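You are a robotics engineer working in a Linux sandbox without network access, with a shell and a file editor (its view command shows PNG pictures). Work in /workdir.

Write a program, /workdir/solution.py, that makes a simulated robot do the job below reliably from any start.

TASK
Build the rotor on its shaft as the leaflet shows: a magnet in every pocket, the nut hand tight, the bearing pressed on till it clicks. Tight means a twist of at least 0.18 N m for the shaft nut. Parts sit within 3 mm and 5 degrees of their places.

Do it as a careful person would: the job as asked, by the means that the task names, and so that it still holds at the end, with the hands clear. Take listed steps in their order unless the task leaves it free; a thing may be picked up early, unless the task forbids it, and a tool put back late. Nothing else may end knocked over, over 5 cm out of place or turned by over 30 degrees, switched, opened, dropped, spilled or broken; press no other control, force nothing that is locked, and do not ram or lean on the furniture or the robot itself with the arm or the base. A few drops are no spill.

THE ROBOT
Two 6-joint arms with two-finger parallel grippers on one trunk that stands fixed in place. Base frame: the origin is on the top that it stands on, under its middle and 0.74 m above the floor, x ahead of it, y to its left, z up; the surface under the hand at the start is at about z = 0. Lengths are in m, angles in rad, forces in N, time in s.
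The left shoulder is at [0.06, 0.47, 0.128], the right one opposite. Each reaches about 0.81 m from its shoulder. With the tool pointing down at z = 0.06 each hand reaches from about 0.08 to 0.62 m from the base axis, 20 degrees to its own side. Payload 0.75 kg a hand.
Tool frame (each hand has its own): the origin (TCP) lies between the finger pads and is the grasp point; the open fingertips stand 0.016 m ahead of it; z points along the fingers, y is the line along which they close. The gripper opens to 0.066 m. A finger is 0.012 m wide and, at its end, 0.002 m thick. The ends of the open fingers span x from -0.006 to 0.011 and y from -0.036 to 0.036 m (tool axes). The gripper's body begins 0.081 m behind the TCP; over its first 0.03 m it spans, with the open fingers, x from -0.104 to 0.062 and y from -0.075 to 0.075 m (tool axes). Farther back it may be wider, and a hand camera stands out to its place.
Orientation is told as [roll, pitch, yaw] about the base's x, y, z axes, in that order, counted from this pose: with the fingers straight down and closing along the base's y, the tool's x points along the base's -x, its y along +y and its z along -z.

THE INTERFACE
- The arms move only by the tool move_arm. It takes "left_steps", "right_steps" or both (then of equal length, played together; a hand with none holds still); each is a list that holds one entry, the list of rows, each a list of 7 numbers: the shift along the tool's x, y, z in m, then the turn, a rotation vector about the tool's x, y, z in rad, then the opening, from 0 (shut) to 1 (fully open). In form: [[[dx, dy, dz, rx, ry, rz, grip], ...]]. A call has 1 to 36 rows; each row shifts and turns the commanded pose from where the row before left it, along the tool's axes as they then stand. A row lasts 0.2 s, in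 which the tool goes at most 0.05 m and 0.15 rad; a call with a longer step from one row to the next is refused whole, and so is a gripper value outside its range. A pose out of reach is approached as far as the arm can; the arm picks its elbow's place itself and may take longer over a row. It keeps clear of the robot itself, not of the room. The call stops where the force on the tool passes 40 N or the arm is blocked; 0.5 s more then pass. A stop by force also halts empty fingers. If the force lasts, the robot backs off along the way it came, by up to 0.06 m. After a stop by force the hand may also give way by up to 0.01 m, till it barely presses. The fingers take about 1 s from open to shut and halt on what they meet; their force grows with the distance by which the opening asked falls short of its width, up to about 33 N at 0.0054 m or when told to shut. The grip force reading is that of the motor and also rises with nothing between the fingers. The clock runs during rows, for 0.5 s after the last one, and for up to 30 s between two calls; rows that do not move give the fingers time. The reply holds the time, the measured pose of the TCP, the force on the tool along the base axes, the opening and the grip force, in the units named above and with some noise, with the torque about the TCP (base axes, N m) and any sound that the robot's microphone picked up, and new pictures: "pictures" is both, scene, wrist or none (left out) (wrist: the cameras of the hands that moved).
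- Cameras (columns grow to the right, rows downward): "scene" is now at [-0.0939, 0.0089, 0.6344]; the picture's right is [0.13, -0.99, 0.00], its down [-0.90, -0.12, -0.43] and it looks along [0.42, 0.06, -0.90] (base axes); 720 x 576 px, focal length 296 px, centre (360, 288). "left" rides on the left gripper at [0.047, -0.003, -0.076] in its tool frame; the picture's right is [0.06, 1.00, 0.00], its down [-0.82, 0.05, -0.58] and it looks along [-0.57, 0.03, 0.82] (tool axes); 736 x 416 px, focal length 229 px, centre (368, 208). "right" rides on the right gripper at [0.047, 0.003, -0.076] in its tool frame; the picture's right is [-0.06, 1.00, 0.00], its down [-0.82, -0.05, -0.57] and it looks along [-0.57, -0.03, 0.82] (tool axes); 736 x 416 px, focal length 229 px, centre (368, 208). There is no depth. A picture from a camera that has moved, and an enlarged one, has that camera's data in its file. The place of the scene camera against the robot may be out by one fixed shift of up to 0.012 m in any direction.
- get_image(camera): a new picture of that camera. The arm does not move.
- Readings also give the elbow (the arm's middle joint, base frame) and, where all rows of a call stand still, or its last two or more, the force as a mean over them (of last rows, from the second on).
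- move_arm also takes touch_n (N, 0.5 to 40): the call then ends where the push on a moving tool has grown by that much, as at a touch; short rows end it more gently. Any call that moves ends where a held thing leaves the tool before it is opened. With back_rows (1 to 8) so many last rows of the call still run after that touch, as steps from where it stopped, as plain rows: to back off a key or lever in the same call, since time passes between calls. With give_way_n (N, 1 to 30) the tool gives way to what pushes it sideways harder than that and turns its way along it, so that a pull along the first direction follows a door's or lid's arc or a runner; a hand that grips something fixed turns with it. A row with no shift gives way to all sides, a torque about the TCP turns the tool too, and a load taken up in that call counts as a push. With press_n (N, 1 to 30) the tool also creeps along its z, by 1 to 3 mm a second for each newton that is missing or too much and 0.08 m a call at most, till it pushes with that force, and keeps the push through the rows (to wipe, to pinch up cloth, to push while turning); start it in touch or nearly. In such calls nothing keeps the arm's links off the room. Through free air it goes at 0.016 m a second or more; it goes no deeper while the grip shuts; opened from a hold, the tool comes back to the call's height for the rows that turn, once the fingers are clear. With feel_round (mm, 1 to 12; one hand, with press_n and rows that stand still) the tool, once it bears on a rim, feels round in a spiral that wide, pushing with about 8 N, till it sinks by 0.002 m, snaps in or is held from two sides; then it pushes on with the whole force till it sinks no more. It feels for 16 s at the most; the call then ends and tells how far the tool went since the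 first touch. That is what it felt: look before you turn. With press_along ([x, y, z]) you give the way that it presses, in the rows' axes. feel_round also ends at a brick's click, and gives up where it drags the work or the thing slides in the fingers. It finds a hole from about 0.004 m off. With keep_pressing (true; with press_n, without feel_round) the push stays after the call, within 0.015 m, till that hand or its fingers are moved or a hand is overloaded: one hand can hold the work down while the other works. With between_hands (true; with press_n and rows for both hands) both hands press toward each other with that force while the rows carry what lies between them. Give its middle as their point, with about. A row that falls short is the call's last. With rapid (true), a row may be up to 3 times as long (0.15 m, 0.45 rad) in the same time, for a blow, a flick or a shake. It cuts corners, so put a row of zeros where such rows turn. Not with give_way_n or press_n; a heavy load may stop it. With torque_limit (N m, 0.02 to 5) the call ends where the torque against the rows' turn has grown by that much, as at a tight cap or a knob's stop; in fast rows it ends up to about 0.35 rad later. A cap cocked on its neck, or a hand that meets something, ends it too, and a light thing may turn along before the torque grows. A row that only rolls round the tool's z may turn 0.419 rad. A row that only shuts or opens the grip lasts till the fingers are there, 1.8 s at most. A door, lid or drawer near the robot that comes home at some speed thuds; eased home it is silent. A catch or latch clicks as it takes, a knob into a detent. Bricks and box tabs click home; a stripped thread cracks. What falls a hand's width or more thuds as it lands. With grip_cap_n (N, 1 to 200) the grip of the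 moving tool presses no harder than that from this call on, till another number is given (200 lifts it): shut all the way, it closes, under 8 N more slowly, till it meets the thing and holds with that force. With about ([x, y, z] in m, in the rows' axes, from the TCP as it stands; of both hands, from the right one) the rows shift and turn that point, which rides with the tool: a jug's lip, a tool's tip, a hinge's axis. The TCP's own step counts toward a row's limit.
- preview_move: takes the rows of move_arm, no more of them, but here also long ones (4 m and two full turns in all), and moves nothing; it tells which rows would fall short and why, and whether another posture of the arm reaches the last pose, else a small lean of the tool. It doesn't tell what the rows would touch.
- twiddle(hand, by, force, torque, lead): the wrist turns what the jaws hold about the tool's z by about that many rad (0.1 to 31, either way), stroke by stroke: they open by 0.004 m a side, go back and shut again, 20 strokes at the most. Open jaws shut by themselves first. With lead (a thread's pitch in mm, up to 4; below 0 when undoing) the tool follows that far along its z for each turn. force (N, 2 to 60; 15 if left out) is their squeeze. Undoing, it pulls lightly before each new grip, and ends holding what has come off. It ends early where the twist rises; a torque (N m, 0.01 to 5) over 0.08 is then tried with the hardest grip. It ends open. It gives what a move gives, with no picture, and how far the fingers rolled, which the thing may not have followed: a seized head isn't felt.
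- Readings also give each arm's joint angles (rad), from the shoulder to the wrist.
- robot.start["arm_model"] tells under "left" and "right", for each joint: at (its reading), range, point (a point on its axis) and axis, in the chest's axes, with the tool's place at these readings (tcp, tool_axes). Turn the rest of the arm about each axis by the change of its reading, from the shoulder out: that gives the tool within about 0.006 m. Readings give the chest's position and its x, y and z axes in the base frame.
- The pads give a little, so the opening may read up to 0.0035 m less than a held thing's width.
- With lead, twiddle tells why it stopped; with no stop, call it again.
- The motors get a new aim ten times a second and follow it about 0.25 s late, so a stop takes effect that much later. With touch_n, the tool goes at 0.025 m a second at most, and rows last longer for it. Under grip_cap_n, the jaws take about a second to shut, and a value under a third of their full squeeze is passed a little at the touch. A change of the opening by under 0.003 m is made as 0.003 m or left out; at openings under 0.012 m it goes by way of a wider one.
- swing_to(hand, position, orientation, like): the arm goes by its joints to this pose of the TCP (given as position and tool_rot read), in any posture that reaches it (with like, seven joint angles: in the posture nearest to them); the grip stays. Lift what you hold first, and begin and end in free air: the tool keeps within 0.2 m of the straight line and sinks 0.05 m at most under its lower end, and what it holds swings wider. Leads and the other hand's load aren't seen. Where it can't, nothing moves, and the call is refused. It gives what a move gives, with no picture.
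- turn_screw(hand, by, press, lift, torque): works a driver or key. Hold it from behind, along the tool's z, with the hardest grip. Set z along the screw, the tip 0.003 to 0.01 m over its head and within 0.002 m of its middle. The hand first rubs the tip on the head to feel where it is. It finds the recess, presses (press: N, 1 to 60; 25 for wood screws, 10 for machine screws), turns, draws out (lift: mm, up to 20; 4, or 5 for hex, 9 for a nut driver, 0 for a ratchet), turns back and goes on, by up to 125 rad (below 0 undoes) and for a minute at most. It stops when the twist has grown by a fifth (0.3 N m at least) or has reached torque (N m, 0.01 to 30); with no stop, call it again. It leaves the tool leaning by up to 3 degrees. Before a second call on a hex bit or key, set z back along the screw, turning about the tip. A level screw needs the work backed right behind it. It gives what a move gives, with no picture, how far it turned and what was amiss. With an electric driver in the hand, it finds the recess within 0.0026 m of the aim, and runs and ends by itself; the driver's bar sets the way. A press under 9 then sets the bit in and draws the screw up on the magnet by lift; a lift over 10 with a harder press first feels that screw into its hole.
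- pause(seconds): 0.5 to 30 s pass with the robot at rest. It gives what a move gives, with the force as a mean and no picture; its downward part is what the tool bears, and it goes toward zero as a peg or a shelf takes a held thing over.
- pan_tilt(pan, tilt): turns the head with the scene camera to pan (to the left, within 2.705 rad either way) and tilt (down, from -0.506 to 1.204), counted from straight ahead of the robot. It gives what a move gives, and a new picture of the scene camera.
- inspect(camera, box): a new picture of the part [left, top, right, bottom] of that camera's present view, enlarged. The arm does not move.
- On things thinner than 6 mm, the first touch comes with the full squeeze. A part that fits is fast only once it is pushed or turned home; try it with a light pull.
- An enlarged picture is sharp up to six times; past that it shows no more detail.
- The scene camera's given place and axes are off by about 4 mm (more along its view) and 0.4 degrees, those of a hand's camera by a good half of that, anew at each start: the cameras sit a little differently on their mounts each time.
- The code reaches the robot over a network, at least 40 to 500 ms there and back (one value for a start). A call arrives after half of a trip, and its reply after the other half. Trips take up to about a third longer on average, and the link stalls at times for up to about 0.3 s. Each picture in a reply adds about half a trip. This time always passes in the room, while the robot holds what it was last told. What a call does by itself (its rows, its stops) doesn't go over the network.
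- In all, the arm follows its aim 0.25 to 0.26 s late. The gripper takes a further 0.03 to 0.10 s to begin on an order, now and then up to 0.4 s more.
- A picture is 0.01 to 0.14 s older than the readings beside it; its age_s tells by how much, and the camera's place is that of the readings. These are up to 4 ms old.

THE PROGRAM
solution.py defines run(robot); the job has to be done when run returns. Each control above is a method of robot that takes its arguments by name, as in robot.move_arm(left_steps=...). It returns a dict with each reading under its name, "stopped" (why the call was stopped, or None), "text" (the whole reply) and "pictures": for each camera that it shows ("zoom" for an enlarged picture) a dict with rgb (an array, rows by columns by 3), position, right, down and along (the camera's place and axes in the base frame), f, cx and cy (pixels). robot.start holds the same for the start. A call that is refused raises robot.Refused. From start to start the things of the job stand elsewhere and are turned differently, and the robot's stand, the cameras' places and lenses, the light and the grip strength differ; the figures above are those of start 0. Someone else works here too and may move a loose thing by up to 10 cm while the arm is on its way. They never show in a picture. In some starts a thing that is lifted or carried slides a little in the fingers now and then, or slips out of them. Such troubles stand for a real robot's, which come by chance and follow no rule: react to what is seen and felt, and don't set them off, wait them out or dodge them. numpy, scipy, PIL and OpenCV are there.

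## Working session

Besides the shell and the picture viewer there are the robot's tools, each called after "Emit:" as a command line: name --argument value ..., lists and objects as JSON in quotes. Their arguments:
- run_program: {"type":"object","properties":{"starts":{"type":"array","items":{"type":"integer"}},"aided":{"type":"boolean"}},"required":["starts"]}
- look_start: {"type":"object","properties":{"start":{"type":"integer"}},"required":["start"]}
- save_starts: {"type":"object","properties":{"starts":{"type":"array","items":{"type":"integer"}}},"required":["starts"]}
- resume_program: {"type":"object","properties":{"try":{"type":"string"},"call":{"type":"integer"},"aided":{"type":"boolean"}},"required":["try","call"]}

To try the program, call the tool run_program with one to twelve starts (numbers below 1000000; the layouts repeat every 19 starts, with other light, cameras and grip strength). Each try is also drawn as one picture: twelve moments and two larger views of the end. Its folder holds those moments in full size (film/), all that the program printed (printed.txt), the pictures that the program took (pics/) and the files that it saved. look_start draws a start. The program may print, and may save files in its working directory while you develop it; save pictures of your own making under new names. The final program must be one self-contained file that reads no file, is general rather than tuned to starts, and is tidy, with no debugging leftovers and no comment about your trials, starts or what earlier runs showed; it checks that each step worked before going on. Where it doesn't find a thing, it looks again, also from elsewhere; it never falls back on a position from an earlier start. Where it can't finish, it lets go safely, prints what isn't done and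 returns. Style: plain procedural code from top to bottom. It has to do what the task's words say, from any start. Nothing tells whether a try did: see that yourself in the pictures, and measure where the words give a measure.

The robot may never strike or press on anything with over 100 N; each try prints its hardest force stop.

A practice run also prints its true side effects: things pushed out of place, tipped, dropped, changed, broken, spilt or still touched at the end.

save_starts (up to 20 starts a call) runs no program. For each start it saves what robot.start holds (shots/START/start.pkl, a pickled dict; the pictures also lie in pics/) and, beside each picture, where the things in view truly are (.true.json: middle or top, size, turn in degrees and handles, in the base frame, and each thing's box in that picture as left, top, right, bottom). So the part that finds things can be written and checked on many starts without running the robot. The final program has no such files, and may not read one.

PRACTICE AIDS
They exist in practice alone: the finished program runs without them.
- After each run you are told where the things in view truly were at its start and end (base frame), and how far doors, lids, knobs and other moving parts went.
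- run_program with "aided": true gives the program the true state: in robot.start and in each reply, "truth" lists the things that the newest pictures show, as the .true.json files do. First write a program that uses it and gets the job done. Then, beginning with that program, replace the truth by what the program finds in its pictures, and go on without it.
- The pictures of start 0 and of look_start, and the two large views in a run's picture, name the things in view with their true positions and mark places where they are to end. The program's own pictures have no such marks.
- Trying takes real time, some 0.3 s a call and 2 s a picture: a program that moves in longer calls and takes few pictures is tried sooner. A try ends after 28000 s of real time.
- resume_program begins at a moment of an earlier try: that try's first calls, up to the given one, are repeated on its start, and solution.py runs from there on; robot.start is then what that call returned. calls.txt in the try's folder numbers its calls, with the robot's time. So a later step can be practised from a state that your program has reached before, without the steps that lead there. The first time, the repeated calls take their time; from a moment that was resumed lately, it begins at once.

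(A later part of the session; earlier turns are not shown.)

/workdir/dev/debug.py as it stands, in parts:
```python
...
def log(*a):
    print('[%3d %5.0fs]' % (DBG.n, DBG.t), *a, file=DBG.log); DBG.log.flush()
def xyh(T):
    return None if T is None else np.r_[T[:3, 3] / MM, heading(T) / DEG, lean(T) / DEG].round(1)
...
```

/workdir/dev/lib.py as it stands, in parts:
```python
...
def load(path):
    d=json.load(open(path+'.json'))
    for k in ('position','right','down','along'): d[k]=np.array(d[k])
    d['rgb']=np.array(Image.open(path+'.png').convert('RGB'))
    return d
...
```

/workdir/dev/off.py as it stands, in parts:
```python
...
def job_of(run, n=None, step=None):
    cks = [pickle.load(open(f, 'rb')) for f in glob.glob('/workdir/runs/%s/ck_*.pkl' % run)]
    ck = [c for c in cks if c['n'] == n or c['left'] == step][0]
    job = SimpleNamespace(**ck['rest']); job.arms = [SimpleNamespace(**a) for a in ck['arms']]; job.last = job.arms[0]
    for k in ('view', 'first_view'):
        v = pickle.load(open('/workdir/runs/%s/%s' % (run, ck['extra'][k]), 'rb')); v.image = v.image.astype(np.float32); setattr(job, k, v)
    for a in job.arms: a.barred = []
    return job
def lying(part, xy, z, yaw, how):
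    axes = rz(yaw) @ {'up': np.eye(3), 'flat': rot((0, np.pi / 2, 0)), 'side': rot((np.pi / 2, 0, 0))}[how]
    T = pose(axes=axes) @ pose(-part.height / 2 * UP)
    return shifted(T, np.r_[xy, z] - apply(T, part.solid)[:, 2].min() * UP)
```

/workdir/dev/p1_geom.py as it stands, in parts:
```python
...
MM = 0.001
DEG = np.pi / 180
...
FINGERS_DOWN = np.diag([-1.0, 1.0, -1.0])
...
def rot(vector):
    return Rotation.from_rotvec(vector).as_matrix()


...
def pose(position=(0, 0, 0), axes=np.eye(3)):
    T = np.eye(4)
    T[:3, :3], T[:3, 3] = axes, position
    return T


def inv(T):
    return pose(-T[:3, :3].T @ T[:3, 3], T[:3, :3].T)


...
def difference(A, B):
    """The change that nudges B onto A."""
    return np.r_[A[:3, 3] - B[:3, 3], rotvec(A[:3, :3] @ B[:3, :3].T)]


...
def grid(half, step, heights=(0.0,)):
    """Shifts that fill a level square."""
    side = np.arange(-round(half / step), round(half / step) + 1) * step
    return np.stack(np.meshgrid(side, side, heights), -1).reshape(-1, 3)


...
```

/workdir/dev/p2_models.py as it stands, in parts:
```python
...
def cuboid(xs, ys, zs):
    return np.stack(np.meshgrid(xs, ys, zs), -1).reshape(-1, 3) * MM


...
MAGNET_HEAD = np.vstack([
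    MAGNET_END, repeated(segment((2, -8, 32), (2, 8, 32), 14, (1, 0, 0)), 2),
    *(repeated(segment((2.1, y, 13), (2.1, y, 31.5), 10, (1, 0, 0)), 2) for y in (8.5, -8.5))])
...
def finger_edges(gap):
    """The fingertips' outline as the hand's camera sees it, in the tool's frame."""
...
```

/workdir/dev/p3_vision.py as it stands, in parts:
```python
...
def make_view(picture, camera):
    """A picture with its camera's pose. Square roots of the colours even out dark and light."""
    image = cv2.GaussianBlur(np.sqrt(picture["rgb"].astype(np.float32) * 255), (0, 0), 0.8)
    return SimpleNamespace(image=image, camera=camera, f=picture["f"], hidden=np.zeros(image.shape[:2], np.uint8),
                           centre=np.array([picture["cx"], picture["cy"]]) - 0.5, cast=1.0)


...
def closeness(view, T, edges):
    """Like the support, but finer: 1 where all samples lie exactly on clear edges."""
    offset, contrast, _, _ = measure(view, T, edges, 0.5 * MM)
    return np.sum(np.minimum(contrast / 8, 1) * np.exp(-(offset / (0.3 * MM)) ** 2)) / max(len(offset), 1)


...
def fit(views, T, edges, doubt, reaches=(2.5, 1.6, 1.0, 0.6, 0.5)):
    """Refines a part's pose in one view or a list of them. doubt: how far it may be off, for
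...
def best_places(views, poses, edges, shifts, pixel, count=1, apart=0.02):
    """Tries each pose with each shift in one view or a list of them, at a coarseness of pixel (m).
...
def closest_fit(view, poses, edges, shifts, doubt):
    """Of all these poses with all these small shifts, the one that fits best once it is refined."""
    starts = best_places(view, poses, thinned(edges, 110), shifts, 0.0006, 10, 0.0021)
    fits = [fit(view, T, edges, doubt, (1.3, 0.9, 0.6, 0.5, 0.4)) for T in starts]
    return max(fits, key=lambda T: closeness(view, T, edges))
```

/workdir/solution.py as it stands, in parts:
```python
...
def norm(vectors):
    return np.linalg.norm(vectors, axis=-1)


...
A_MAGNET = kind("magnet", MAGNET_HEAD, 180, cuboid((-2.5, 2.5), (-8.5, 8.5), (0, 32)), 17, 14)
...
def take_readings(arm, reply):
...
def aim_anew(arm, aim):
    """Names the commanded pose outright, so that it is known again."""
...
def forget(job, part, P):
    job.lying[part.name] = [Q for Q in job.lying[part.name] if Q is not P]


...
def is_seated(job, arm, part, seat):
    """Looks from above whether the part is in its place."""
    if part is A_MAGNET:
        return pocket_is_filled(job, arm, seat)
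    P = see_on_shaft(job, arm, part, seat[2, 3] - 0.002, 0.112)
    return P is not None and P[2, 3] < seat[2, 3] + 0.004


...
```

```bash
cd /workdir; cat dev/p4_arm.py
```

```text
# ---------------------------------------------------------------- the arms
# The motors' readings are off by an angle at each joint. "Read" poses are in the robot's terms,
# all others are true ones. Each joint trails its command, by a lag that is learnt for either way.

FRICTION = np.array([3, 10, 5, 3, 4, 4]) * 1e-3
LOADED = np.array([8, 57, 50, 30, 23, 15]) * 1e-3  # the most that a load adds to the lag
FINEST = np.array([0.8, 3, 1.2, 1.5, 1.5, 4]) * 1e-3  # a joint isn't asked to turn by less
STIFFNESS = np.array([150, 200, 170, 60, 80, 7])  # N m for each rad of lag


def read_pose(reply, name):
    axes = Rotation.from_euler("xyz", reply[name + "_tool_rot"]).as_matrix() @ FINGERS_DOWN
    return pose(reply[name + "_position"], axes)


def make_arm(robot, name):
    model, chest = robot.start["arm_model"][name], np.array(robot.start["chest position"])
    used = [k for k, axis in enumerate(model["axis"]) if any(axis)]
    axes, points, at, limits = (np.array(model[key], float)[used] for key in ("axis", "point", "at", "range"))
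    if axes[5] @ model["tool_axes"][2] < 0:  # the last joint is to count about the tool's z
        axes[5], at[5] = -axes[5], -at[5]
    home = pose(model["tcp"] + chest, Rotation.from_matrix(np.transpose(model["tool_axes"])).as_matrix())
    arm = SimpleNamespace(robot=robot, name=name, side=1 if name == "left" else -1,
                          axes=unit(axes), points=points + chest, at=at, limits=limits, home=home,
                          offsets=np.zeros(6), shift=np.zeros(3), lag=np.array([-FRICTION, FRICTION]),
                          aim=read_pose(robot.start, name), opening=FULL_GAP, barred=[], clicked=False, cast=1.0)
    arm.lens = robot.start["pictures"][name]
    arm.mount = inv(arm.aim) @ camera_pose(arm.lens)
    take_readings(arm, robot.start)
    return arm


def forward(arm, joints):
    """The tool's pose at these joint angles, and how it is nudged by a turn of each joint."""
    T, axes, points = np.eye(4), [], []
    for axis, point, R in zip(arm.axes, arm.points, rot(arm.axes * (joints - arm.at)[:, None])):
        axes.append(T[:3, :3] @ axis)
        points.append(apply(T, point))
        T = T @ pose(point - R @ point, R)
    T = T @ arm.home
    return T, np.c_[np.cross(axes, T[:3, 3] - np.array(points)), axes].T


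def bearing(arm, T):
    x, y, _ = apply(T, (0, 0, -WRIST)) - arm.points[1]
    return np.arctan2(y, x)


def roll(arm, T):
    """About the last joint's angle for this pose."""
    turn = heading(T @ inv(arm.home)) - bearing(arm, T) + bearing(arm, arm.home)
    return wrap(arm.at[5] - turn)


def inverse(arm, T):
    """The joint angles that bring the tool to this pose, or as near as they can."""
    joints = np.r_[arm.at[:5], roll(arm, T)]
    joints[0] += arm.axes[0, 2] * (bearing(arm, T) - bearing(arm, arm.home))
    for _ in range(20):
        here, J = forward(arm, joints)
        step = np.linalg.solve(J.T @ J + 1e-6 * np.eye(6), J.T @ difference(T, here))
        joints += step * min(1, 0.4 / max(np.abs(step).max(), 1e-9))
        if np.abs(step).max() < 1e-5:
            break
    return wrap(joints)


def joints_for(arm, T):
    """What the joints read when the tool truly is at this pose."""
    return wrap(inverse(arm, shifted(T, -arm.shift)) - arm.offsets)


def true_pose(arm, joints):
    return shifted(forward(arm, joints + arm.offsets)[0], arm.shift)


def take_readings(arm, reply):
    arm.reply = reply
    arm.read = read_pose(reply, arm.name)
    arm.joints = inverse(arm, arm.read)
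    arm.tool = true_pose(arm, arm.joints)
    arm.gap = reply[arm.name + "_finger_gap"]
    arm.clicked |= bool(re.search("heard:.*(snap|click)", reply["text"]))


def force_on(arm):
    return arm.reply.get(arm.name + "_mean force", arm.reply[arm.name + "_wrist_force"])


def command(arm, aims, rest=2, **options):
    """Takes the commanded pose through the given read poses, a row for each, and then rests.
    Rows are rounded as the robot takes them, so that the commanded pose stays known."""
    steps = []
    for aim in aims:
        whole = inv(arm.aim) @ aim
        for left in range(int(max(norm(whole[:3, 3]) / 0.049, norm(rotvec(whole)) / 0.147)) + 1, 0, -1):
            whole = inv(arm.aim) @ aim
            steps.append(np.r_[np.round(whole[:3, 3] / left, 4), np.round(rotvec(whole) / left, 3)])
            arm.aim = arm.aim @ pose(steps[-1][:3], rot(steps[-1][3:]))
    rows = [[*map(float, step), float(np.clip(arm.opening / FULL_GAP, 0, 1))] for step in steps + [np.zeros(6)] * rest]
    for k in range(0, len(rows), 36):
        reply = arm.robot.move_arm(**{arm.name + "_steps": [rows[k:k + 36]]}, **options)
        take_readings(arm, reply)
        if reply["stopped"]:
            arm.aim = arm.read
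            if arm.opening == 0 and "left the tool" in reply["text"]:
                raise Slipped
            return False
        if "as far as the arm can" in reply["text"]:
            arm.aim = forward(arm, arm.joints + arm.lag.mean(0))[0]
            return False
    return True


def line(arm, A, B, stride):
    """Poses on the straight way from A to B. The tool turns the way that its last joint allows."""
    turn = wrap(bearing(arm, B) - bearing(arm, A)) - joints_for(arm, B)[5] + joints_for(arm, A)[5]
    swing = rotvec(rz(-turn) @ B[:3, :3] @ A[:3, :3].T)
    shift = B[:3, 3] - A[:3, 3]
    count = int(max(norm(shift) / stride, (abs(turn) + norm(swing)) / 0.125)) + 1
    shares = np.arange(1, count + 1) / count
    return [pose(A[:3, 3] + s * shift, rz(s * turn) @ rot(s * swing) @ A[:3, :3]) for s in shares]


def hand_pose(position, yaw):
    """The tool with its fingers straight down. At yaw 0 its camera is on the side of -x."""
    return pose(position, rz(yaw) @ FINGERS_DOWN)


def aim_anew(arm, aim):
    """Names the commanded pose outright, so that it is known again."""
    angles = Rotation.from_matrix(aim[:3, :3] @ FINGERS_DOWN).as_euler("xyz")
    posture = [*map(float, arm.reply[arm.name + "_joint angles"])]
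    reply = arm.robot.swing_to(hand=arm.name, position=aim[:3, 3].tolist(), orientation=angles.tolist(), like=posture)
    take_readings(arm, reply)
    arm.aim = arm.read if reply["stopped"] else aim


def learn_lag(arm, goal, sense):
    """Learns from how far the joints, last turned in this sense, have stayed short of the goal. A joint that
    trails in free air by more than any lag explains shows that the commanded pose is not where it was thought."""
    rates = np.where(np.array([[-1], [1]]) == sense, 0.8, 0.3 * np.abs(sense))
    arm.lag += rates * np.clip(goal - arm.joints, -0.03, 0.03)
    half = np.clip(np.diff(arm.lag, axis=0)[0] / 2, 0.3 * FRICTION, 2.5 * FRICTION)
    arm.lag = np.clip(arm.lag.mean(0), -LOADED, LOADED) + [-half, half]
    trail = inverse(arm, arm.aim) - arm.joints
    lost = np.abs(trail) > LOADED + 3.5 * FRICTION
    if lost.any() and arm.tool[2, 3] > CRUISE - 0.02:
        log('RESYNC', arm.name, (trail / MM).round(), lost, xyh(arm.tool), (arm.lag.mean(0) / MM).round())  #D
        with suppress(arm.robot.Refused):
            aim_anew(arm, forward(arm, arm.joints + np.where(lost, sense * FRICTION, trail))[0])
            arm.lag = np.where(lost, [-FRICTION, FRICTION], arm.lag)
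            log('  anew', ((inverse(arm, arm.aim) - arm.joints) / MM).round(), xyh(arm.tool))  #D


def drive(arm, path, rest=2, learn=True, **options):
    """Takes the joints through a path of readings, kept off their ends, with each command ahead by the joint's lag."""
    path = np.clip(path, *(arm.limits + (0.06, -0.06)).T)
    aims, reached, sense = [], arm.joints, np.zeros(6)
    for joints in path:
        going = np.abs(joints - reached) > FINEST
        sense, reached = np.where(going, np.sign(joints - reached), sense), np.where(going, joints, reached)
        aims.append(forward(arm, joints + arm.lag.mean(0) + sense * np.diff(arm.lag, axis=0)[0] / 2)[0])
    done = command(arm, aims, rest, **options)
    if done and learn:
        learn_lag(arm, path[-1], sense)
    return done


def move(arm, T, stride=0.035, **options):
    return drive(arm, [joints_for(arm, P) for P in line(arm, arm.tool, T, stride)], **options)


def settle(arm, T, slack, tries=8):
    """Brings the tool to within slack of the pose: sideways (mm), in height (mm), in turn (degrees)."""
    weights = 1 / (np.repeat(slack, (2, 1, 3)) * np.repeat([MM, DEG], 3))
    for _ in range(tries):
        miss = difference(T, arm.tool) * weights
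        if max(norm(miss[:2]), abs(miss[2]), norm(miss[3:])) < 1:
            return True
        J = forward(arm, arm.joints + arm.offsets)[1] * weights[:, None]
        step = np.linalg.solve(J.T @ J + np.diag((0.025 / FINEST) ** 2), J.T @ miss)
        for _ in range(2):
            free = np.abs(step) > FINEST
            step = np.linalg.solve((J * free).T @ (J * free) + np.diag((0.025 / FINEST) ** 2), (J * free).T @ miss)
        if not drive(arm, [arm.joints + step]):
            break
    return False


def glide(arm, T, slack):
    """On to the pose along its z in short steps, each of which corrects the one before.
    Tells whether the way was free."""
    rise = (arm.tool[:3, 3] - T[:3, 3]) @ -T[:3, 2]
    for left in np.linspace(rise, 0, max(1, round(rise / 0.0045)) + 1)[1:]:
        step, lag = shifted(T, -left * T[:3, 2]), arm.lag.copy()
        done = move(arm, step)
        state(arm, 'glide', step)  #D
        short, force = (step[:3, 3] - arm.tool[:3, 3]) @ T[:3, 2], force_on(arm)[2]
        if arm.reply["stopped"] or (short > 0.002 and force > 12) or (short > 0.005 and (force > 7 or not done)):
            arm.lag = lag
            return False
    if slack:
        settle(arm, T, (slack, 1.5, 0.8), 4)
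    return True


def touch_down(arm, T, way, beyond):
    """Nears the pose along the way in short steps, till the tool bears on something or is that far beyond.
    Tells whether it bears."""
    if move(arm, shifted(T, -0.012 * way), 0.005):
        settle(arm, shifted(T, -0.012 * way), (1.2, 2, 1), 4)
    free = min(force_on(arm)[2], 1)
    for depth in np.arange(-0.009, beyond, 0.003):
        if arm.reply["stopped"]:
            return True
        step = shifted(T, depth * way)
        move(arm, step, 0.003, learn=False, rest=3)
        state(arm, 'touch', step)  #D
        if force_on(arm)[2] - free > (4 if depth > -0.004 else 8):
            return True
    return False


def push(arm, T, force):
    """Stays at the pose and bears down with that force."""
    joints = joints_for(arm, T)
    return drive(arm, [joints - force * forward(arm, joints + arm.offsets)[1][2] / STIFFNESS], rest=3, learn=False)


def relax(arm):
    """Takes the strain off the arm, whether or not it still holds anything."""
    with suppress(Slipped):
        drive(arm, [arm.joints], learn=False)


def spare_reach(arm, T):
    return STRETCH - norm(apply(T, (0, 0, -WRIST)) - arm.shift - arm.points[1])


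def within_reach(arm, T):
    """The pose, drawn toward the shoulder if need be."""
    while spare_reach(arm, T) < 0.005:
        T = shifted(T, rz(bearing(arm, T)) @ (-0.003, 0, 0))
    return T


def at_height(T, z):
    return shifted(T, (z - T[2, 3]) * UP)


def is_tilted(T):
    """Whether the fingers are far from pointing straight down."""
    return np.pi - lean(T) > 12 * DEG


def is_at(arm, T, slack):
    return norm(difference(T, arm.tool) * np.repeat((1, 0.1), 3)) < slack


def cross(arm, T):
    """Through free air to the pose: on a straight line or, with tilted fingers, by an even turn of all joints."""
    if not is_tilted(arm.tool) and not is_tilted(T):
        return move(arm, T)
    goal = joints_for(arm, T)
    count = int(np.abs(goal - arm.joints).max() / 0.07) + 2
    return drive(arm, list(np.linspace(arm.joints, goal, count)[1:]))


def gets_to(arm, T):
    """Up, across and down to the pose. After a stop it tries again from higher up, and by way of
    the open middle where the robot's own body is in the way. Tells whether the hand got there."""
    for height in CRUISE + 0.035 * (is_tilted(arm.tool) or is_tilted(T)) + np.array([0, 0.025, 0.05]):
        if "robot's body" in arm.reply["text"] and arm.tool[2, 3] > 0.15:
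            command(arm, [shifted(arm.read, 0.04 * unit(arm.read[:3, 3] * (1, 1, 0) + (0.05, 0, 0)) + 0.015 * UP)])
            cross(arm, hand_pose((0.24, 0.15 * arm.side, 0.21), 0))
        start, end = (within_reach(arm, at_height(P, max(height, P[2, 3]))) for P in (arm.tool, T))
        if arm.tool[2, 3] < height - 0.01 and not move(arm, start, 0.02, rest=0, learn=False) and arm.reply["stopped"]:
            continue
        if not cross(arm, end) and (arm.reply["stopped"] or not is_at(arm, end, 0.03)):
            continue
        if norm(end[:3, 3] - T[:3, 3]) < 0.001 or move(arm, T, 0.02):
            return True
        if not arm.reply["stopped"]:
            return is_at(arm, T, 0.012)
    if arm.reply["stopped"]:
        raise Trouble("something is in the %s hand's way" % arm.name)
    return False


def travel(arm, T):
    if not gets_to(arm, T):
        raise Trouble("the %s arm does not reach far enough" % arm.name)


def park(arm):
    place = hand_pose((0.27, 0.44 * arm.side, 0.22), 0)
    if norm(arm.tool[:3, 3] - place[:3, 3]) > 0.04:
        travel(arm, place)


def set_opening(arm, gap):
    arm.opening = gap
    with suppress(Slipped):
        command(arm, [], rest=3)
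```

```bash
cd /workdir; cat > /tmp/fitm.py <<'E'
exec(open('/workdir/dev/lib.py').read())
run='runs/071_start1072/pics/'
def mount(side):
    s=1 if side=='left' else -1
    ax=np.c_[[0.06*s,1,0],[-0.82,0.05*s,-0.575],[-0.57,0.03*s,0.82]]
    return pose((0.047,-0.003*s,-0.076),Rotation.from_matrix(ax).as_matrix())
tiles=[]
for n in [275,280,281,310,317,318,329,330,343,344]:
    p=load(run+'%03d_zoom'%n)
    best=[]
    for side in ('left','right'):
        v=make_view(p,mount(side))
        # fingers
        fe=finger_edges(0.0165)
        F=best_places(v,[pose()],fe,grid(0.006,0.001,np.arange(-3,4)*0.002),0.0006)[0]
        F=fit(v,F,fe,(5,5,2,0.1,0.1,0.2),(2,1.5,1,0.6,0.5,0.4))
        best.append((closeness(v,F,fe),side,v,F))
    c,side,v,F=max(best,key=lambda e:e[0])
    if n in (275,310): F0=F; side0=side
    v=make_view(p,inv(F0)@mount(side0))
    held=pose((0.0035,0,0.0163+0.014),FINGERS_DOWN)
    edges=MAGNET_HEAD
    res=[]
    for tilt in range(-21,22,3):
        P=held@pose((0,0,0.02))@pose(axes=rot((0,tilt*DEG,0)))@pose((0,0,-0.02))
        T=closest_fit(v,[P],edges,cuboid(np.arange(-8,9),[0],np.arange(-8,12,1.0)),(2,0.5,2,1,1.5,2))
        res.append((closeness(v,T,edges),T))
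    res.sort(key=lambda e:-e[0])
    print(n,side,'%.2f'%c)
    for s,T in res[:4]: print('    %.2f'%s,(difference(T,held)/U).round(1))
E
python3 /tmp/fitm.py
```

```text
275 right 0.57
    0.86 [-2.1  0.   8.5 -0.2  1.4  0. ]
    0.86 [ 0.9 -0.1  6.6 -0.4  5.  -0. ]
    0.86 [-1.  -0.1  8.  -0.   3.   0.1]
    0.85 [ 1.8 -0.1  6.4 -0.3  6.4  0. ]
280 right 0.48
    0.81 [-2.3  0.   6.  -0.6 -1.3 -0.1]
    0.80 [-3.4  0.1  5.7 -0.7 -3.4 -0.3]
    0.79 [-1.6 -0.1  6.1 -0.4  0.1 -0.1]
    0.77 [-1.  -0.1  6.6 -0.2  1.6 -0.1]
281 right 0.47
    0.86 [-2.4 -0.1  6.1 -0.3 -1.3 -0. ]
    0.86 [-1.7 -0.1  6.4 -0.2  0.2  0. ]
    0.84 [-3.6 -0.   6.3 -0.4 -3.2 -0.1]
    0.84 [-0.6 -0.1  6.4 -0.2  2.2  0.1]
310 right 0.53
    0.87 [-1.7 -0.2  4.3 -0.2 -1.1 -0.3]
    0.87 [-2.4 -0.   6.7 -0.1 -0.1 -0.7]
    0.86 [ 0.2 -0.3  4.8  0.   2.7 -0.6]
    0.86 [-2.7 -0.1  4.2 -0.3 -2.9 -0.3]
317 right 0.64
    0.77 [ 2.6 -0.2 14.5 -1.5  3.3 -0.8]
    0.74 [ 1.9 -0.2 14.5 -1.4  2.  -0.7]
    0.73 [ 4.2 -0.4 13.4 -1.3  5.4 -0.7]
    0.71 [ 0.1 -0.1 15.1 -1.5 -0.7 -0.6]
318 right 0.65
    0.78 [ 1.6 -0.1 14.7 -1.6  1.7 -0.7]
    0.78 [ 4.7 -0.4 12.8 -1.3  5.7 -0.7]
    0.76 [ 3.  -0.2 14.1 -1.5  3.6 -0.7]
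    0.71 [ 7.   0.5 10.6  0.8  8.1  0.3]
329 right 0.70
    0.81 [-12.   -0.2  -7.4   0.   -6.1   0.7]
    0.79 [-11.   -0.2  -6.6  -0.1  -3.5   0.6]
    0.74 [-9.8 -0.1 -5.8 -0.3 -0.5  0.5]
    0.74 [-12.8  -0.2  -7.7   0.1  -8.4   0.5]
330 right 0.68
    0.78 [-12.   -0.2  -7.5  -0.   -6.3   0.7]
    0.75 [-11.   -0.1  -6.7  -0.1  -3.7   0.6]
    0.69 [ 8.7 -0.6 11.  -1.1 12.2 -0.2]
    0.69 [ 4.5 -0.2 12.4 -1.7  5.4 -0.4]
343 right 0.62
    0.81 [-13.   -0.2  -6.6   0.   -8.6   1.2]
    0.80 [-12.2  -0.2  -5.7  -0.   -6.3   1.2]
    0.77 [-11.2  -0.1  -4.9  -0.1  -3.7   1.1]
    0.73 [-13.9  -0.2  -7.1   0.2 -11.   -0.4]
344 right 0.68
    0.78 [-13.   -0.2  -6.6   0.   -8.6   1.2]
    0.76 [-14.9  -0.1  -7.8   0.1 -13.9  -0.9]
    0.76 [-12.2  -0.2  -5.7   0.   -6.3   1.2]
    0.73 [-13.9  -0.2  -7.3   0.  -11.1  -0.4]
```

```bash
cd /workdir; cat dev/build.sh; cat dev/debug.py; dev/build.sh; wc -l solution.py
```

```text
#!/bin/bash
# usage: build.sh            debug build
#        build.sh clean      final build
#        build.sh RUN CALL   debug build that resumes from a checkpoint
cd /workdir
if [ "$1" = clean ]; then cat dev/p[1-9]_*.py | grep -v '  #D$' > solution.py
else
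  cat dev/p[1-9]_*.py dev/debug.py > solution.py
  [ -n "$1" ] && echo "RESUME = '/workdir/runs/$1/ck_$2.pkl'" >> solution.py
fi
python3 -m py_compile solution.py

# ================================================================ DEBUG
import pickle, time, functools, os, traceback
from PIL import Image
np.set_printoptions(precision=2, suppress=True, linewidth=220)
U = np.repeat([MM, DEG], 3)
DBG = SimpleNamespace(log=open('log.txt', 'w'), n=0, robot=None, views=[], t=0.0, p=0)
def log(*a):
    print('[%3d %5.0fs]' % (DBG.n, DBG.t), *a, file=DBG.log); DBG.log.flush()
def xyh(T):
    return None if T is None else np.r_[T[:3, 3] / MM, heading(T) / DEG, lean(T) / DEG].round(1)
class Spy:
    def __init__(s, robot):
        s._r = robot; s.start = robot.start; s.Refused = robot.Refused
    def __getattr__(s, name):
        f = getattr(s._r, name)
        def g(**kw):
            DBG.n += 1
            r = f(**kw)
            if name in ('inspect', 'get_image', 'pan_tilt') or r.get('pictures'):
                META.setdefault('pics', {})[DBG.n] = DBG.p; DBG.p += len(r['pictures'])
            DBG.t = r.get('time_s', DBG.t); DBG.truth = r.get('truth', getattr(DBG, 'truth', None))
            extra = [l for l in r.get('text', '').split('\n') if not l.startswith(('time_s', 'left_', 'right_', 'chest', 'head', 'stops so far', 'truth', 'left joints', 'right joints'))]
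            if name not in ('inspect', 'get_image') and (extra or r.get('stopped')): log('   >>', name, extra or r.get('stopped'))
            return r
        return g
def wrapped(name):
    def deco(w):
        f = globals()[name]
        globals()[name] = functools.wraps(f)(lambda *a, **k: w(f, *a, **k))
    return deco
@wrapped('make_view')
def _(f, picture, camera):
    v = f(picture, camera); v.n = DBG.n; v.pic = {k: picture[k] for k in ('f', 'cx', 'cy')}; v.items = []; v.arm = None; v.truth = getattr(DBG, 'truth', None)
    DBG.views.append(v)
    if len(DBG.views) > 3: flush(DBG.views.pop(0))
    return v
@wrapped('hand_view')
def _(f, arm, *a, **k):
    v = f(arm, *a, **k); v.arm = dict(tool=arm.tool.copy(), gap=arm.gap, mount=arm.mount.copy(), name=arm.name); return v
@wrapped('support')
def _(f, view, T, edges):
    r = f(view, T, edges)
    if hasattr(view, 'items'): view.items.append((r, T, edges))
    return r
META = {}
def flush(v):
    best = {}
    for r, T, e in v.items:
        key = (len(e) // 30, tuple(np.round(T[:2, 3] / 0.03)))
        if key not in best or r[0] > best[key][0][0]: best[key] = (r, T, e)
    items = sorted(best.values(), key=lambda x: -x[0][0])[:12]
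    META[v.n] = dict(truth=v.truth, camera=v.camera, pic=v.pic, arm=v.arm, items=[(r, T, e.astype(np.float32)) for r, T, e in items])
    if v.image.shape[1] > 1000: Image.fromarray(np.clip(v.image ** 2 / 255, 0, 255).astype(np.uint8)).save('scene_%03d.jpg' % v.n, quality=95)
@wrapped('find_in_scene')
def _(f, view, part, *a, **k):
    t = time.process_time(); r = f(view, part, *a, **k); log('scene', part.name, [xyh(T) for T in r], '%.1fs' % (time.process_time() - t)); return r
@wrapped('locate')
def _(f, view, part, *a, **k):
    r = f(view, part, *a, **k); log('  locate', part.name, ['%.2f %s' % (s, xyh(T)[:4]) for s, T in r[:4]]); return r
@wrapped('solve_offsets')
def _(f, arm, stand, sights):
    before = difference(true_pose(arm, sights[-1][0]) @ sights[-1][1], stand) / U
    f(arm, stand, sights); log('calib', arm.name, 'miss', before, 'offsets', arm.offsets / DEG, arm.shift / MM)
@wrapped('face_key')
def _(f, stand, views):
    r = f(stand, views); log('stand', xyh(r)); return r
def state(arm, tag, T=None):
    r = arm.reply
    log('  ', tag, 'z %.1f' % (arm.tool[2, 3] / MM), '' if T is None else (difference(arm.tool, T) / U).round(1), 'F', r.get(arm.name + '_mean force', r.get(arm.name + '_wrist_force')), 'gap %.1f' % (arm.gap / MM))
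@wrapped('drive')
def _(f, arm, path, rest=2, learn=True, **k):
    q0, a0, lag = arm.joints.copy(), inverse(arm, arm.aim), arm.lag.copy()
    r = f(arm, path, rest, learn, **k)
    META.setdefault('drives', []).append(dict(n=DBG.n, arm=arm.name, q0=q0, a0=a0, goal=path[-1], rows=len(path), aim=inverse(arm, arm.aim), q1=arm.joints.copy(), lag=lag, learn=learn, done=r, gap=arm.gap, J=forward(arm, arm.joints)[1], w=np.r_[arm.reply.get(arm.name + '_mean force', arm.reply[arm.name + '_wrist_force']), arm.reply[arm.name + '_ft_torque']]))
    return r
RESUME = HOOK = None
def checkpoint(job, extra=None):
    arms = [{k: v for k, v in vars(a).items() if k not in ('robot', 'reply')} for a in job.arms]
    rest = {k: v for k, v in vars(job).items() if k not in ('robot', 'arms', 'steps', 'last', 'view', 'first_view')}
    for v in (job.first_view, job.view):
        vf = os.path.abspath('view_%d.pkl' % v.n)
        if not os.path.exists(vf): pickle.dump(SimpleNamespace(**dict(vars(v), items=[], image=np.round(v.image).astype(np.uint8))), open(vf, 'wb'))
    extra = dict(view='view_%d.pkl' % job.view.n, first_view='view_%d.pkl' % job.first_view.n, last=getattr(getattr(job, 'last', None), 'name', None))
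    pickle.dump(dict(arms=arms, rest=rest, left=len(job.steps) + 1, done=len(STEPS) - len(job.steps), n=DBG.n, extra=extra), open('ck_%d.pkl' % DBG.n, 'wb'))
def truth_of(part, T):
    ts = [t for t in (getattr(DBG, 'truth', None) or []) if part.name in t['name']]
    if not ts: return ''
    c = apply(T, (0, 0, part.height / 2)); t = min(ts, key=lambda t: norm(np.array(t['centre']) - c))
    return 'TRUE %s %s' % (np.round(np.array(t['centre']) * 1000).astype(int), t['yaw']) + (' tilt %s' % t['tilt'] if t.get('tilt') else '')
@wrapped('run')
def _(f, robot):
    global prepare, make_arm
    spy = Spy(robot)
    if RESUME:
        ck = pickle.load(open(RESUME, 'rb')); DBG.n = ck['n']
        def make_arm(robot, name):
            a = SimpleNamespace(robot=robot, **[a for a in ck['arms'] if a['name'] == name][0]); a.reply = robot.start; a.clicked = False; a.cast = getattr(a, 'cast', 0.87); return a
        def prepare(job):
            vars(job).update(ck['rest']); job.steps = job.steps[ck.get('done', 13 - ck['left']):]
            for k in ('view', 'first_view'):
                v = pickle.load(open(os.path.dirname(RESUME) + '/' + ck['extra'][k], 'rb')); v.image = v.image.astype(np.float32); v.cast = getattr(v, 'cast', 0.89); setattr(job, k, v)
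            job.last = ([a for a in job.arms if a.name == ck['extra']['last']] + [None])[0]
            if HOOK: exec(HOOK, globals(), dict(job=job, robot=robot))
    try:
        f(spy)
    finally:
        for v in DBG.views: flush(v)
        pickle.dump(META, open('meta.pkl', 'wb'))
2151 solution.py
```

Emit:
run_program --starts '[1072]' --aided true

```text
start 1072: the program ran to its end; ended at 929 s after 558 calls; force stops 0; side effects: none; picture: runs/072_start1072/film.png
truly, at the start (base frame, m): lamination stack middle [0.316, 0.062, 0.016], turned 76.0 degrees; brass end disc middle [0.165, 0.092, 0.017], turned -120.0 degrees; brass end disc middle [0.165, 0.188, 0.017], turned -40.0 degrees; magnet blank middle [0.172, -0.19, 0.02], turned -90.0 degrees; magnet blank middle [0.172, -0.24, 0.02], turned -90.0 degrees; magnet blank middle [0.172, -0.29, 0.02], turned -90.0 degrees; magnet blank middle [0.228, -0.19, 0.02], turned -90.0 degrees; magnet blank middle [0.228, -0.24, 0.02], turned -90.0 degrees; magnet blank middle [0.228, -0.29, 0.02], turned -90.0 degrees; shaft nut middle [0.282, -0.114, 0.005], turned -85.0 degrees; rotor bearing middle [0.28, -0.017, 0.005], turned 103.0 degrees; clipboard middle [0.465, 0.41, 0.009], turned -95.0 degrees; rotor leaflet middle [0.477, -0.124, 0.133], turned -88.0 degrees
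truly, at the end (base frame, m): lamination stack middle [0.2, -0.05, 0.066], turned -91.0 degrees; brass end disc middle [0.2, -0.05, 0.085], turned -93.0 degrees; brass end disc middle [0.2, -0.05, 0.047], turned -92.0 degrees; rotor bearing middle [0.2, -0.05, 0.104], turned -27.0 degrees; clipboard middle [0.465, 0.41, 0.009], turned -95.0 degrees; rotor leaflet middle [0.477, -0.124, 0.133], turned -88.0 degrees
The nut is tightened with 0.33 N m.
The bearing is home, with a click.
```

```bash
cd /workdir; awk '/===== magnet 4/,/===== second disc/' runs/072_start1072/log.txt | grep -v -E 'glide|locate' | cut -c1-220
```

```text
[235   351s] ===== magnet 4 checkpoint 235
[239   357s] lying magnet 0.99 [ 232.1 -229.2    4.4   -0.2    0.1] TRUE [ 228 -240   20] -90.0
[242   360s] lying magnet 0.97 [ 232.4 -229.     4.3   -0.4    0.1] TRUE [ 228 -240   20] -90.0
[248   367s]    settled z 35.0 [-0.4  0.4  0.4 -0.1 -0.1  0.1] F [0.11, -0.23, 0.01] gap 28.9
[249   369s]    shut z 35.0 [-0.6  0.6  0.5 -0.  -0.  -0. ] F [-0.18, -0.21, 0.06] gap 15.9
[250   369s] held magnet 0.81 0.86 [-0.1 -0.1  0.3 -0.1  0.2 -0.1] in hand [ 4.   -0.12 31.04] at [ 232.3 -228.3    4.    -0.4    0.3] TRUE [ 228 -240   20] -90.0
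[255   377s] held magnet 0.81 0.85 [-0.   0.  -0.2 -0.  -0.   0. ] in hand [ 3.99 -0.1  30.88] at [223.  -28.4 102.1  29.9   0.2] TRUE [218 -40 118] -60.0
[256   377s] stack 0.93 [204.8 -38.8  49.5 179.9   0.1] TRUE [200 -50  66] -90.0
[261   383s]    over z 114.6 [ 0.2 -0.3  0.   0.2 -0.1 -0.1] F [0.39, 0.4, 0.09] gap 15.9
[262   385s]    lower 78.7 z 110.7 [ 0.4 -0.3  1.1  0.2 -0.2 -0. ] F [0.48, 1.73, 2.62] gap 15.9
[263   386s]    lower 74.9 z 107.5 [ 0.3 -0.4  1.8  0.4 -0.3 -0. ] F [0.63, 1.72, 1.74] gap 15.9
[264   388s]    lower 71.7 z 103.7 [ 0.2 -0.1  1.1 -0.  -0.1 -0.1] F [0.0, -0.48, 0.4] gap 15.9
[264   388s] reached 72.8
[268   393s] stack 0.98 [204.5 -39.1  49.1 179.7   0.1] TRUE [200 -50  66] -90.0
[268   393s] pocket 140 142 0.87 0.36 1
[268   393s] ===== magnet 5 checkpoint 268
[272   399s] lying magnet 0.92 [ 176.1 -279.     4.8   -0.1    0.1] TRUE [ 172 -290   20] -90.0
[276   403s] lying magnet 0.92 [ 175.9 -278.7    4.6   -0.2    0.1] TRUE [ 172 -290   20] -90.0
[281   409s]    settled z 33.6 [ 0.1  0.4 -1.4 -0.   0.1 -0. ] F [0.44, 0.26, 1.0] gap 28.9
[282   411s]    shut z 33.1 [-0.1 -0.2 -1.8 -0.2  0.3 -0. ] F [-0.13, -0.12, 2.37] gap 15.9
[283   411s] held magnet 0.84 0.87 [ 0.4 -0.2  0.3 -0.1  0.1 -0.1] in hand [ 4.11 -0.16 28.8 ] at [ 176.3 -278.8    4.3   -0.1    0.2] TRUE [ 172 -290   20] -90.0
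[289   426s] held magnet 0.81 0.96 [-0.   0.  -0.1 -0.1 -0.1  0.1] in hand [ 4.07 -0.13 28.72] at [203.7 -18.7 100.4  89.6   0.4] TRUE [199 -30 117] 0.0
[290   426s] stack 0.95 [204.9 -39.1  49.5 179.6   0. ] TRUE [200 -50  66] -90.0
[297   435s]    over z 112.1 [-0.3 -0.1 -0.3 -0.2  0.2 -0.1] F [0.36, 1.34, 0.41] gap 15.9
[298   436s]    lower 78.4 z 109.2 [ 0.2  0.3  2.1  0.1 -0.1 -0.1] F [0.22, 1.13, 1.38] gap 15.9
[299   438s]    lower 75.4 z 104.2 [-0.   0.6 -0.   0.1  0.1 -0.1] F [0.31, 0.23, 0.83] gap 15.9
[300   440s]    lower 71.2 z 101.3 [-0.1  0.5  1.3  0.2  0.1 -0. ] F [0.09, 0.9, 1.12] gap 15.9
[300   440s] reached 72.5
[304   444s] stack 0.91 [205.  -39.2  49.2 179.6   0.1] TRUE [200 -50  66] -90.0
[304   444s] pocket 174 170 0.72 0.35 1
[304   444s] ===== magnet 6 checkpoint 304
[308   452s] lying magnet 1.00 [ 231.3 -278.9    4.9   -0.1    0. ] TRUE [ 228 -290   20] -90.0
[311   455s] lying magnet 1.00 [ 231.3 -279.     4.9    0.     0. ] TRUE [ 228 -290   20] -90.0
[316   461s]    settled z 36.7 [-0.   0.4  1.5  0.2 -0.1 -0.1] F [0.53, 0.1, 1.34] gap 28.9
[317   462s]    shut z 36.6 [ 0.1  0.6  1.3  0.1 -0.4 -0.2] F [0.38, -0.29, 4.96] gap 15.9
[318   462s] held magnet 0.84 0.81 [ 0.2 -0.2  0.2  0.  -0.1  0.1] in hand [ 4.   -0.17 31.8 ] at [ 231.1 -278.5    4.7   -0.1    0.1] TRUE [ 228 -290   20] -90.0
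[323   470s] held magnet 0.79 0.86 [-0.5  0.1  1.7  0.2  0.7  0.1] in hand [ 3.47 -0.11 33.52] at [186.5 -27.5  97.7 -29.9   0.7] TRUE [182 -39 116] -120.0
[324   470s] stack 0.93 [205.2 -39.   49.4 179.5   0.2] TRUE [200 -50  66] -90.0
[330   478s]    over z 116.6 [ 0.4  0.2 -0.7 -0.1  0.   0.1] F [0.0, 0.64, 0.91] gap 15.9
[331   480s]    lower 78.0 z 113.0 [0.4 0.2 1.4 0.  0.  0.1] F [-0.18, 0.8, 1.75] gap 15.9
[332   481s]    lower 74.4 z 105.4 [-0.  -0.1 -2.6 -0.3  0.4  0.2] F [-0.01, 0.96, 0.91] gap 15.9
[332   481s] reached 71.8
[336   486s] stack 1.00 [205.6 -39.2  48.9 179.9   0.2] TRUE [200 -50  66] -90.0
[336   486s] pocket 179 163 0.70 0.43 0
[336   486s] ===== second disc checkpoint 336
```

```bash
cd /workdir; sed -n '262,291p' runs/071_start1072/calls.txt | tr '\n' ';'; cat > /tmp/fitm.py <<'E'
exec(open('/workdir/dev/off.py').read())
import json
from PIL import Image
def load(path):
    d=json.load(open(path+'.json'))
    for k in ('position','right','down','along'): d[k]=np.array(d[k])
    d['rgb']=np.array(Image.open(path+'.png').convert('RGB'))
    return d
U=np.repeat([MM,DEG],3)
run='runs/071_start1072/pics/'
job=job_of('072_start1072',304); ck=pickle.load(open('runs/072_start1072/ck_304.pkl','rb')); print(ck['extra'])
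arm=[a for a in job.arms if a.name==ck['extra']['last']][0]
for n in [275,280,281,310,317,318,329,330,343,344]:
    p=load(run+'%03d_zoom'%n)
    v=make_view(p,arm.mount)
    held=pose((0.004,0,0.0163+0.014),FINGERS_DOWN)
    edges=MAGNET_HEAD
    res=[]
    for tilt in range(-21,22,3):
        P=held@pose((0,0,0.02))@pose(axes=rot((0,tilt*DEG,0)))@pose((0,0,-0.02))
        T=closest_fit(v,[P],edges,cuboid(np.arange(-8,9),[0],np.arange(-8,16,1.0)),(2,0.5,2,1,1.5,2))
        res.append((closeness(v,T,edges),T))
    res.sort(key=lambda e:-e[0])
    print(n)
    for s,T in res[:4]: print('    %.2f'%s,(difference(T,held)/U).round(1))
E
python3 /tmp/fitm.py
```

```text
262 374.8 s move_arm;263 376.2 s move_arm;264 377.5 s move_arm;265 377.6 s inspect;266 379.0 s move_arm;267 380.2 s move_arm;268 381.4 s move_arm;269 382.7 s move_arm;270 383.9 s move_arm;271 385.5 s move_arm;272 385.6 s inspect;273 387.5 s move_arm;274 389.4 s move_arm;275 397.2 s move_arm;276 398.8 s move_arm;277 400.5 s move_arm;278 400.6 s inspect;279 400.8 s inspect;280 402.1 s move_arm;281 403.3 s move_arm;282 404.5 s move_arm;283 405.7 s move_arm;284 406.9 s move_arm;285 408.5 s move_arm;286 410.2 s move_arm;287 416.0 s move_arm;288 417.6 s move_arm;289 419.7 s move_arm;290 419.8 s inspect;291 420.0 s inspect;{'view': 'view_8.pkl', 'first_view': 'view_8.pkl', 'last': 'right'}
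275
    0.86 [-0.5  0.1  2.2 -0.1  1.1  0.1]
    0.86 [ 2.  -0.1  0.2 -0.1  3.8  0.1]
    0.86 [ 2.7 -0.   0.  -0.3  4.9  0. ]
    0.85 [-1.1  0.   2.  -0.  -0.2  0. ]
280
    0.81 [-0.6  0.1 -0.5 -0.5 -1.4 -0.1]
    0.80 [-1.6  0.1 -0.8 -0.6 -3.5 -0.2]
    0.79 [ 0.1 -0.  -0.4 -0.3 -0.  -0. ]
    0.77 [ 0.9 -0.1 -0.1 -0.2  1.6 -0.1]
281
    0.86 [-0.7 -0.  -0.4 -0.3 -1.4  0. ]
    0.86 [ 0.1 -0.1 -0.1 -0.1  0.1  0.1]
    0.86 [-1.8  0.  -0.3 -0.3 -3.2 -0. ]
    0.83 [ 1.2 -0.1 -0.1 -0.1  2.1  0.1]
310
    0.87 [-1.5  0.1  2.5 -0.  -0.2 -0.5]
    0.87 [-0.6 -0.1 -0.  -0.  -1.  -0.2]
    0.86 [-1.8  0.  -0.  -0.2 -3.  -0.2]
    0.85 [ 1.2 -0.2  0.5  0.2  2.7 -0.4]
317
    0.78 [ 3.  -0.1 11.  -1.3  2.9 -0.5]
    0.77 [ 4.1 -0.1 11.  -1.3  4.7 -0.5]
    0.77 [-4.  -0.  16.6  0.1 -5.   0. ]
    0.77 [-2.8 -0.  16.6  0.  -2.9  0.1]
318
    0.79 [ 3.   0.1 10.8 -1.5  2.8 -0.6]
    0.79 [-4.4 -0.1 17.2 -0.1 -5.2  0.1]
    0.78 [-2.8  0.  16.5 -0.  -2.9  0.1]
    0.78 [-5.3 -0.1 16.9 -0.  -7.1  0.1]
329
    0.73 [-3.9 -0.  16.9 -0.2 -4.1  0.4]
    0.72 [-3.1 -0.  17.1 -0.2 -2.4  0.3]
    0.72 [ 6.3  0.2 16.9 -0.6 16.2  0.3]
    0.72 [ 0.1  0.1 17.8 -0.5  3.7  0.2]
330
    0.75 [ 6.4  0.1 17.  -0.5 16.5  0.3]
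    0.74 [ 2.2  0.2 15.7 -0.3  5.8  0.4]
    0.74 [ 7.1  0.1 16.4 -0.4 17.5  0.3]
    0.73 [-2.4  0.  16.2 -0.1 -2.   0.4]
343
    0.75 [-2.3 -0.  16.   0.  -2.   0.4]
    0.74 [ 6.3  0.2 17.1 -0.6 16.4  0.2]
    0.74 [ 7.5 -0.1 15.9 -0.1 17.8  0.5]
    0.74 [-3.2 -0.  15.8 -0.  -3.7  0.5]
344
    0.76 [-3.4 -0.1 16.1  0.1 -3.8  0.4]
    0.75 [-2.7 -0.1 16.3  0.1 -2.3  0.5]
    0.74 [ 6.3  0.2 17.  -0.5 16.3  0.3]
    0.74 [ 2.2  0.3 15.7 -0.3  5.8  0.3]
```

```bash
cd /workdir; cat > /tmp/hook1072.py <<'E'
HOOK = '''
a = job.arms[1]
for b in job.arms:
    take_readings(b, robot.start); b.aim = b.read
a.opening = 0; aim_anew(a, a.read); job.last = a
held = pose((0.0035, 0, 0.0305), FINGERS_DOWN)
seat = job.stand @ job.steps[0][3]
forget(job, A_MAGNET, min(job.lying['magnet'], key=lambda P: norm(P[:2, 3] - (0.176, -0.279))))
log('TOOL', xyh(a.tool))
log('mount', mount(job, a, A_MAGNET, held, seat))
log('seated', is_seated(job, a, A_MAGNET, seat))
job.steps = []
'''
E
dev/build.sh 072_start1072 268; cat /tmp/hook1072.py >> solution.py
```

```text
(no output)
```

Emit:
resume_program --try "071_start1072" --call 289 --aided true

```text
start 1072: the program ran to its end; ended at 470 s after 36 calls; force stops 0; side effects: none; picture: runs/073_start1072/film.png
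truly, at the start (base frame, m): lamination stack middle [0.316, 0.062, 0.016], turned 76.0 degrees; brass end disc middle [0.165, 0.092, 0.017], turned -120.0 degrees; brass end disc middle [0.165, 0.188, 0.017], turned -40.0 degrees; magnet blank middle [0.172, -0.19, 0.02], turned -90.0 degrees; magnet blank middle [0.172, -0.24, 0.02], turned -90.0 degrees; magnet blank middle [0.172, -0.29, 0.02], turned -90.0 degrees; magnet blank middle [0.228, -0.19, 0.02], turned -90.0 degrees; magnet blank middle [0.228, -0.24, 0.02], turned -90.0 degrees; magnet blank middle [0.228, -0.29, 0.02], turned -90.0 degrees; shaft nut middle [0.282, -0.114, 0.005], turned -85.0 degrees; rotor bearing middle [0.28, -0.017, 0.005], turned 103.0 degrees; clipboard middle [0.465, 0.41, 0.009], turned -95.0 degrees; rotor leaflet middle [0.477, -0.124, 0.133], turned -88.0 degrees
truly, at the end (base frame, m): lamination stack middle [0.2, -0.05, 0.066], turned -90.0 degrees; brass end disc middle [0.2, -0.05, 0.047], turned -90.0 degrees; brass end disc middle [0.165, 0.188, 0.017], turned -40.0 degrees; magnet blank middle [0.182, -0.06, 0.066], turned -60.0 degrees; magnet blank middle [0.218, -0.06, 0.066], turned 60.0 degrees; magnet blank middle [0.2, -0.029, 0.066], turned 0.0 degrees; magnet blank middle [0.2, -0.071, 0.066], turned 0.0 degrees; magnet blank middle [0.218, -0.04, 0.066], turned -61.0 degrees; magnet blank middle [0.228, -0.29, 0.02], turned -90.0 degrees; shaft nut middle [0.282, -0.114, 0.005], turned -85.0 degrees; rotor bearing middle [0.28, -0.017, 0.005], turned 103.0 degrees; clipboard middle [0.465, 0.41, 0.009], turned -95.0 degrees; rotor leaflet middle [0.477, -0.124, 0.133], turned -88.0 degrees
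```

```bash
cd /workdir; cat runs/073_start1072/log.txt | cut -c1-220
```

```text
[269   421s] TOOL [ 203.6  -20.8  141.2 -109.5  179.1]
[273   424s] held magnet 0.61 0.79 [-0.5 -0.  15.8 -0.   0.4  0.3] in hand [ 3.04 -0.   46.35] at [203.  -18.1  86.2 -90.2   0.9] TRUE [199 -28 106] 0.0 tilt 4
[274   424s] stack 0.91 [ 204.7  -38.8   49.4 -179.5    0.1] TRUE [200 -50  66] -90.0
[275   426s]    glide z 127.8 [-0.1 -1.1 -2.3 -0.3  0.1 -0.2] F [-0.86, -2.85, -1.02] gap 15.9
[279   431s]    over z 130.1 [ 0.4 -1.4  0.  -0.4 -0.2  0. ] F [-0.21, -0.29, -1.04] gap 15.9
[280   433s]    lower 78.7 z 126.5 [-1.   0.4  1.4  0.1  0.2 -0. ] F [0.32, 0.49, 0.83] gap 15.9
[281   434s]    lower 75.2 z 124.4 [-1.5  0.7  2.9  0.3  0.3  0.1] F [0.06, 1.28, 8.93] gap 15.9
[282   436s]    lower 73.0 z 124.2 [-1.3  1.6  4.8  0.6  0.1  0.2] F [0.0, 0.77, 9.5] gap 15.9
[283   442s]    wiggled z 124.3 [-0.6  1.3  5.   0.3  0.   0.1] F [-1.31, -2.9, 5.05] gap 15.9
[284   443s]    lower 72.9 z 123.9 [-0.4  1.9  4.7  0.6  0.1  0.1] F [-0.64, -0.36, 10.51] gap 15.9
[284   443s] reached 77.6
[286   445s] held magnet 0.82 0.94 [-0.3 -0.   1.2 -0.2  0.4 -0.1] in hand [ 2.77 -0.01 47.58] at [204.1 -18.  101.1 -90.2   0.3] TRUE [200 -28 122] 0.0 tilt 1
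[287   445s] stack 1.00 [204.7 -39.2  49.1 179.9   0.2] TRUE [200 -50  66] -90.0
[288   447s]    glide z 144.4 [-0.  -0.5  0.1  0.1 -0.1 -0.1] F [0.41, 0.9, 0.96] gap 15.9
[289   448s]    glide z 140.6 [-0.  -0.4  0.6  0.  -0.1 -0.1] F [-0.17, 0.33, 0.68] gap 15.9
[290   450s]    glide z 135.9 [ 0.2  0.5  0.3  0.  -0.1 -0.1] F [0.15, 0.2, 1.14] gap 15.9
[291   451s]    glide z 135.9 [-0.6  1.   4.6  0.2  0.1 -0.1] F [0.26, 0.67, 0.71] gap 15.9
[295   456s]    over z 132.9 [-0.1  0.5  1.6  0.2 -0.  -0.1] F [1.16, 2.28, 0.01] gap 15.9
[296   458s]    lower 80.3 z 127.8 [ 0.  -0.5 -0.1 -0.2  0.  -0.1] F [-0.16, -0.07, 0.24] gap 15.9
[297   459s]    lower 75.2 z 122.5 [-0.  -0.8 -0.3  0.  -0.1 -0.1] F [1.05, 1.93, 1.24] gap 15.9
[298   461s]    lower 71.2 z 118.9 [-0.1 -1.1  0.1 -0.1  0.  -0.2] F [0.09, 0.72, 0.96] gap 15.9
[298   461s] reached 71.3
[301   465s] mount True
[302   465s] stack 0.92 [204.5 -39.2  48.9 179.8   0. ] TRUE [200 -50  66] -90.0
[302   465s] pocket 183 183 0.73 0.34 2
[302   465s] seated True
```

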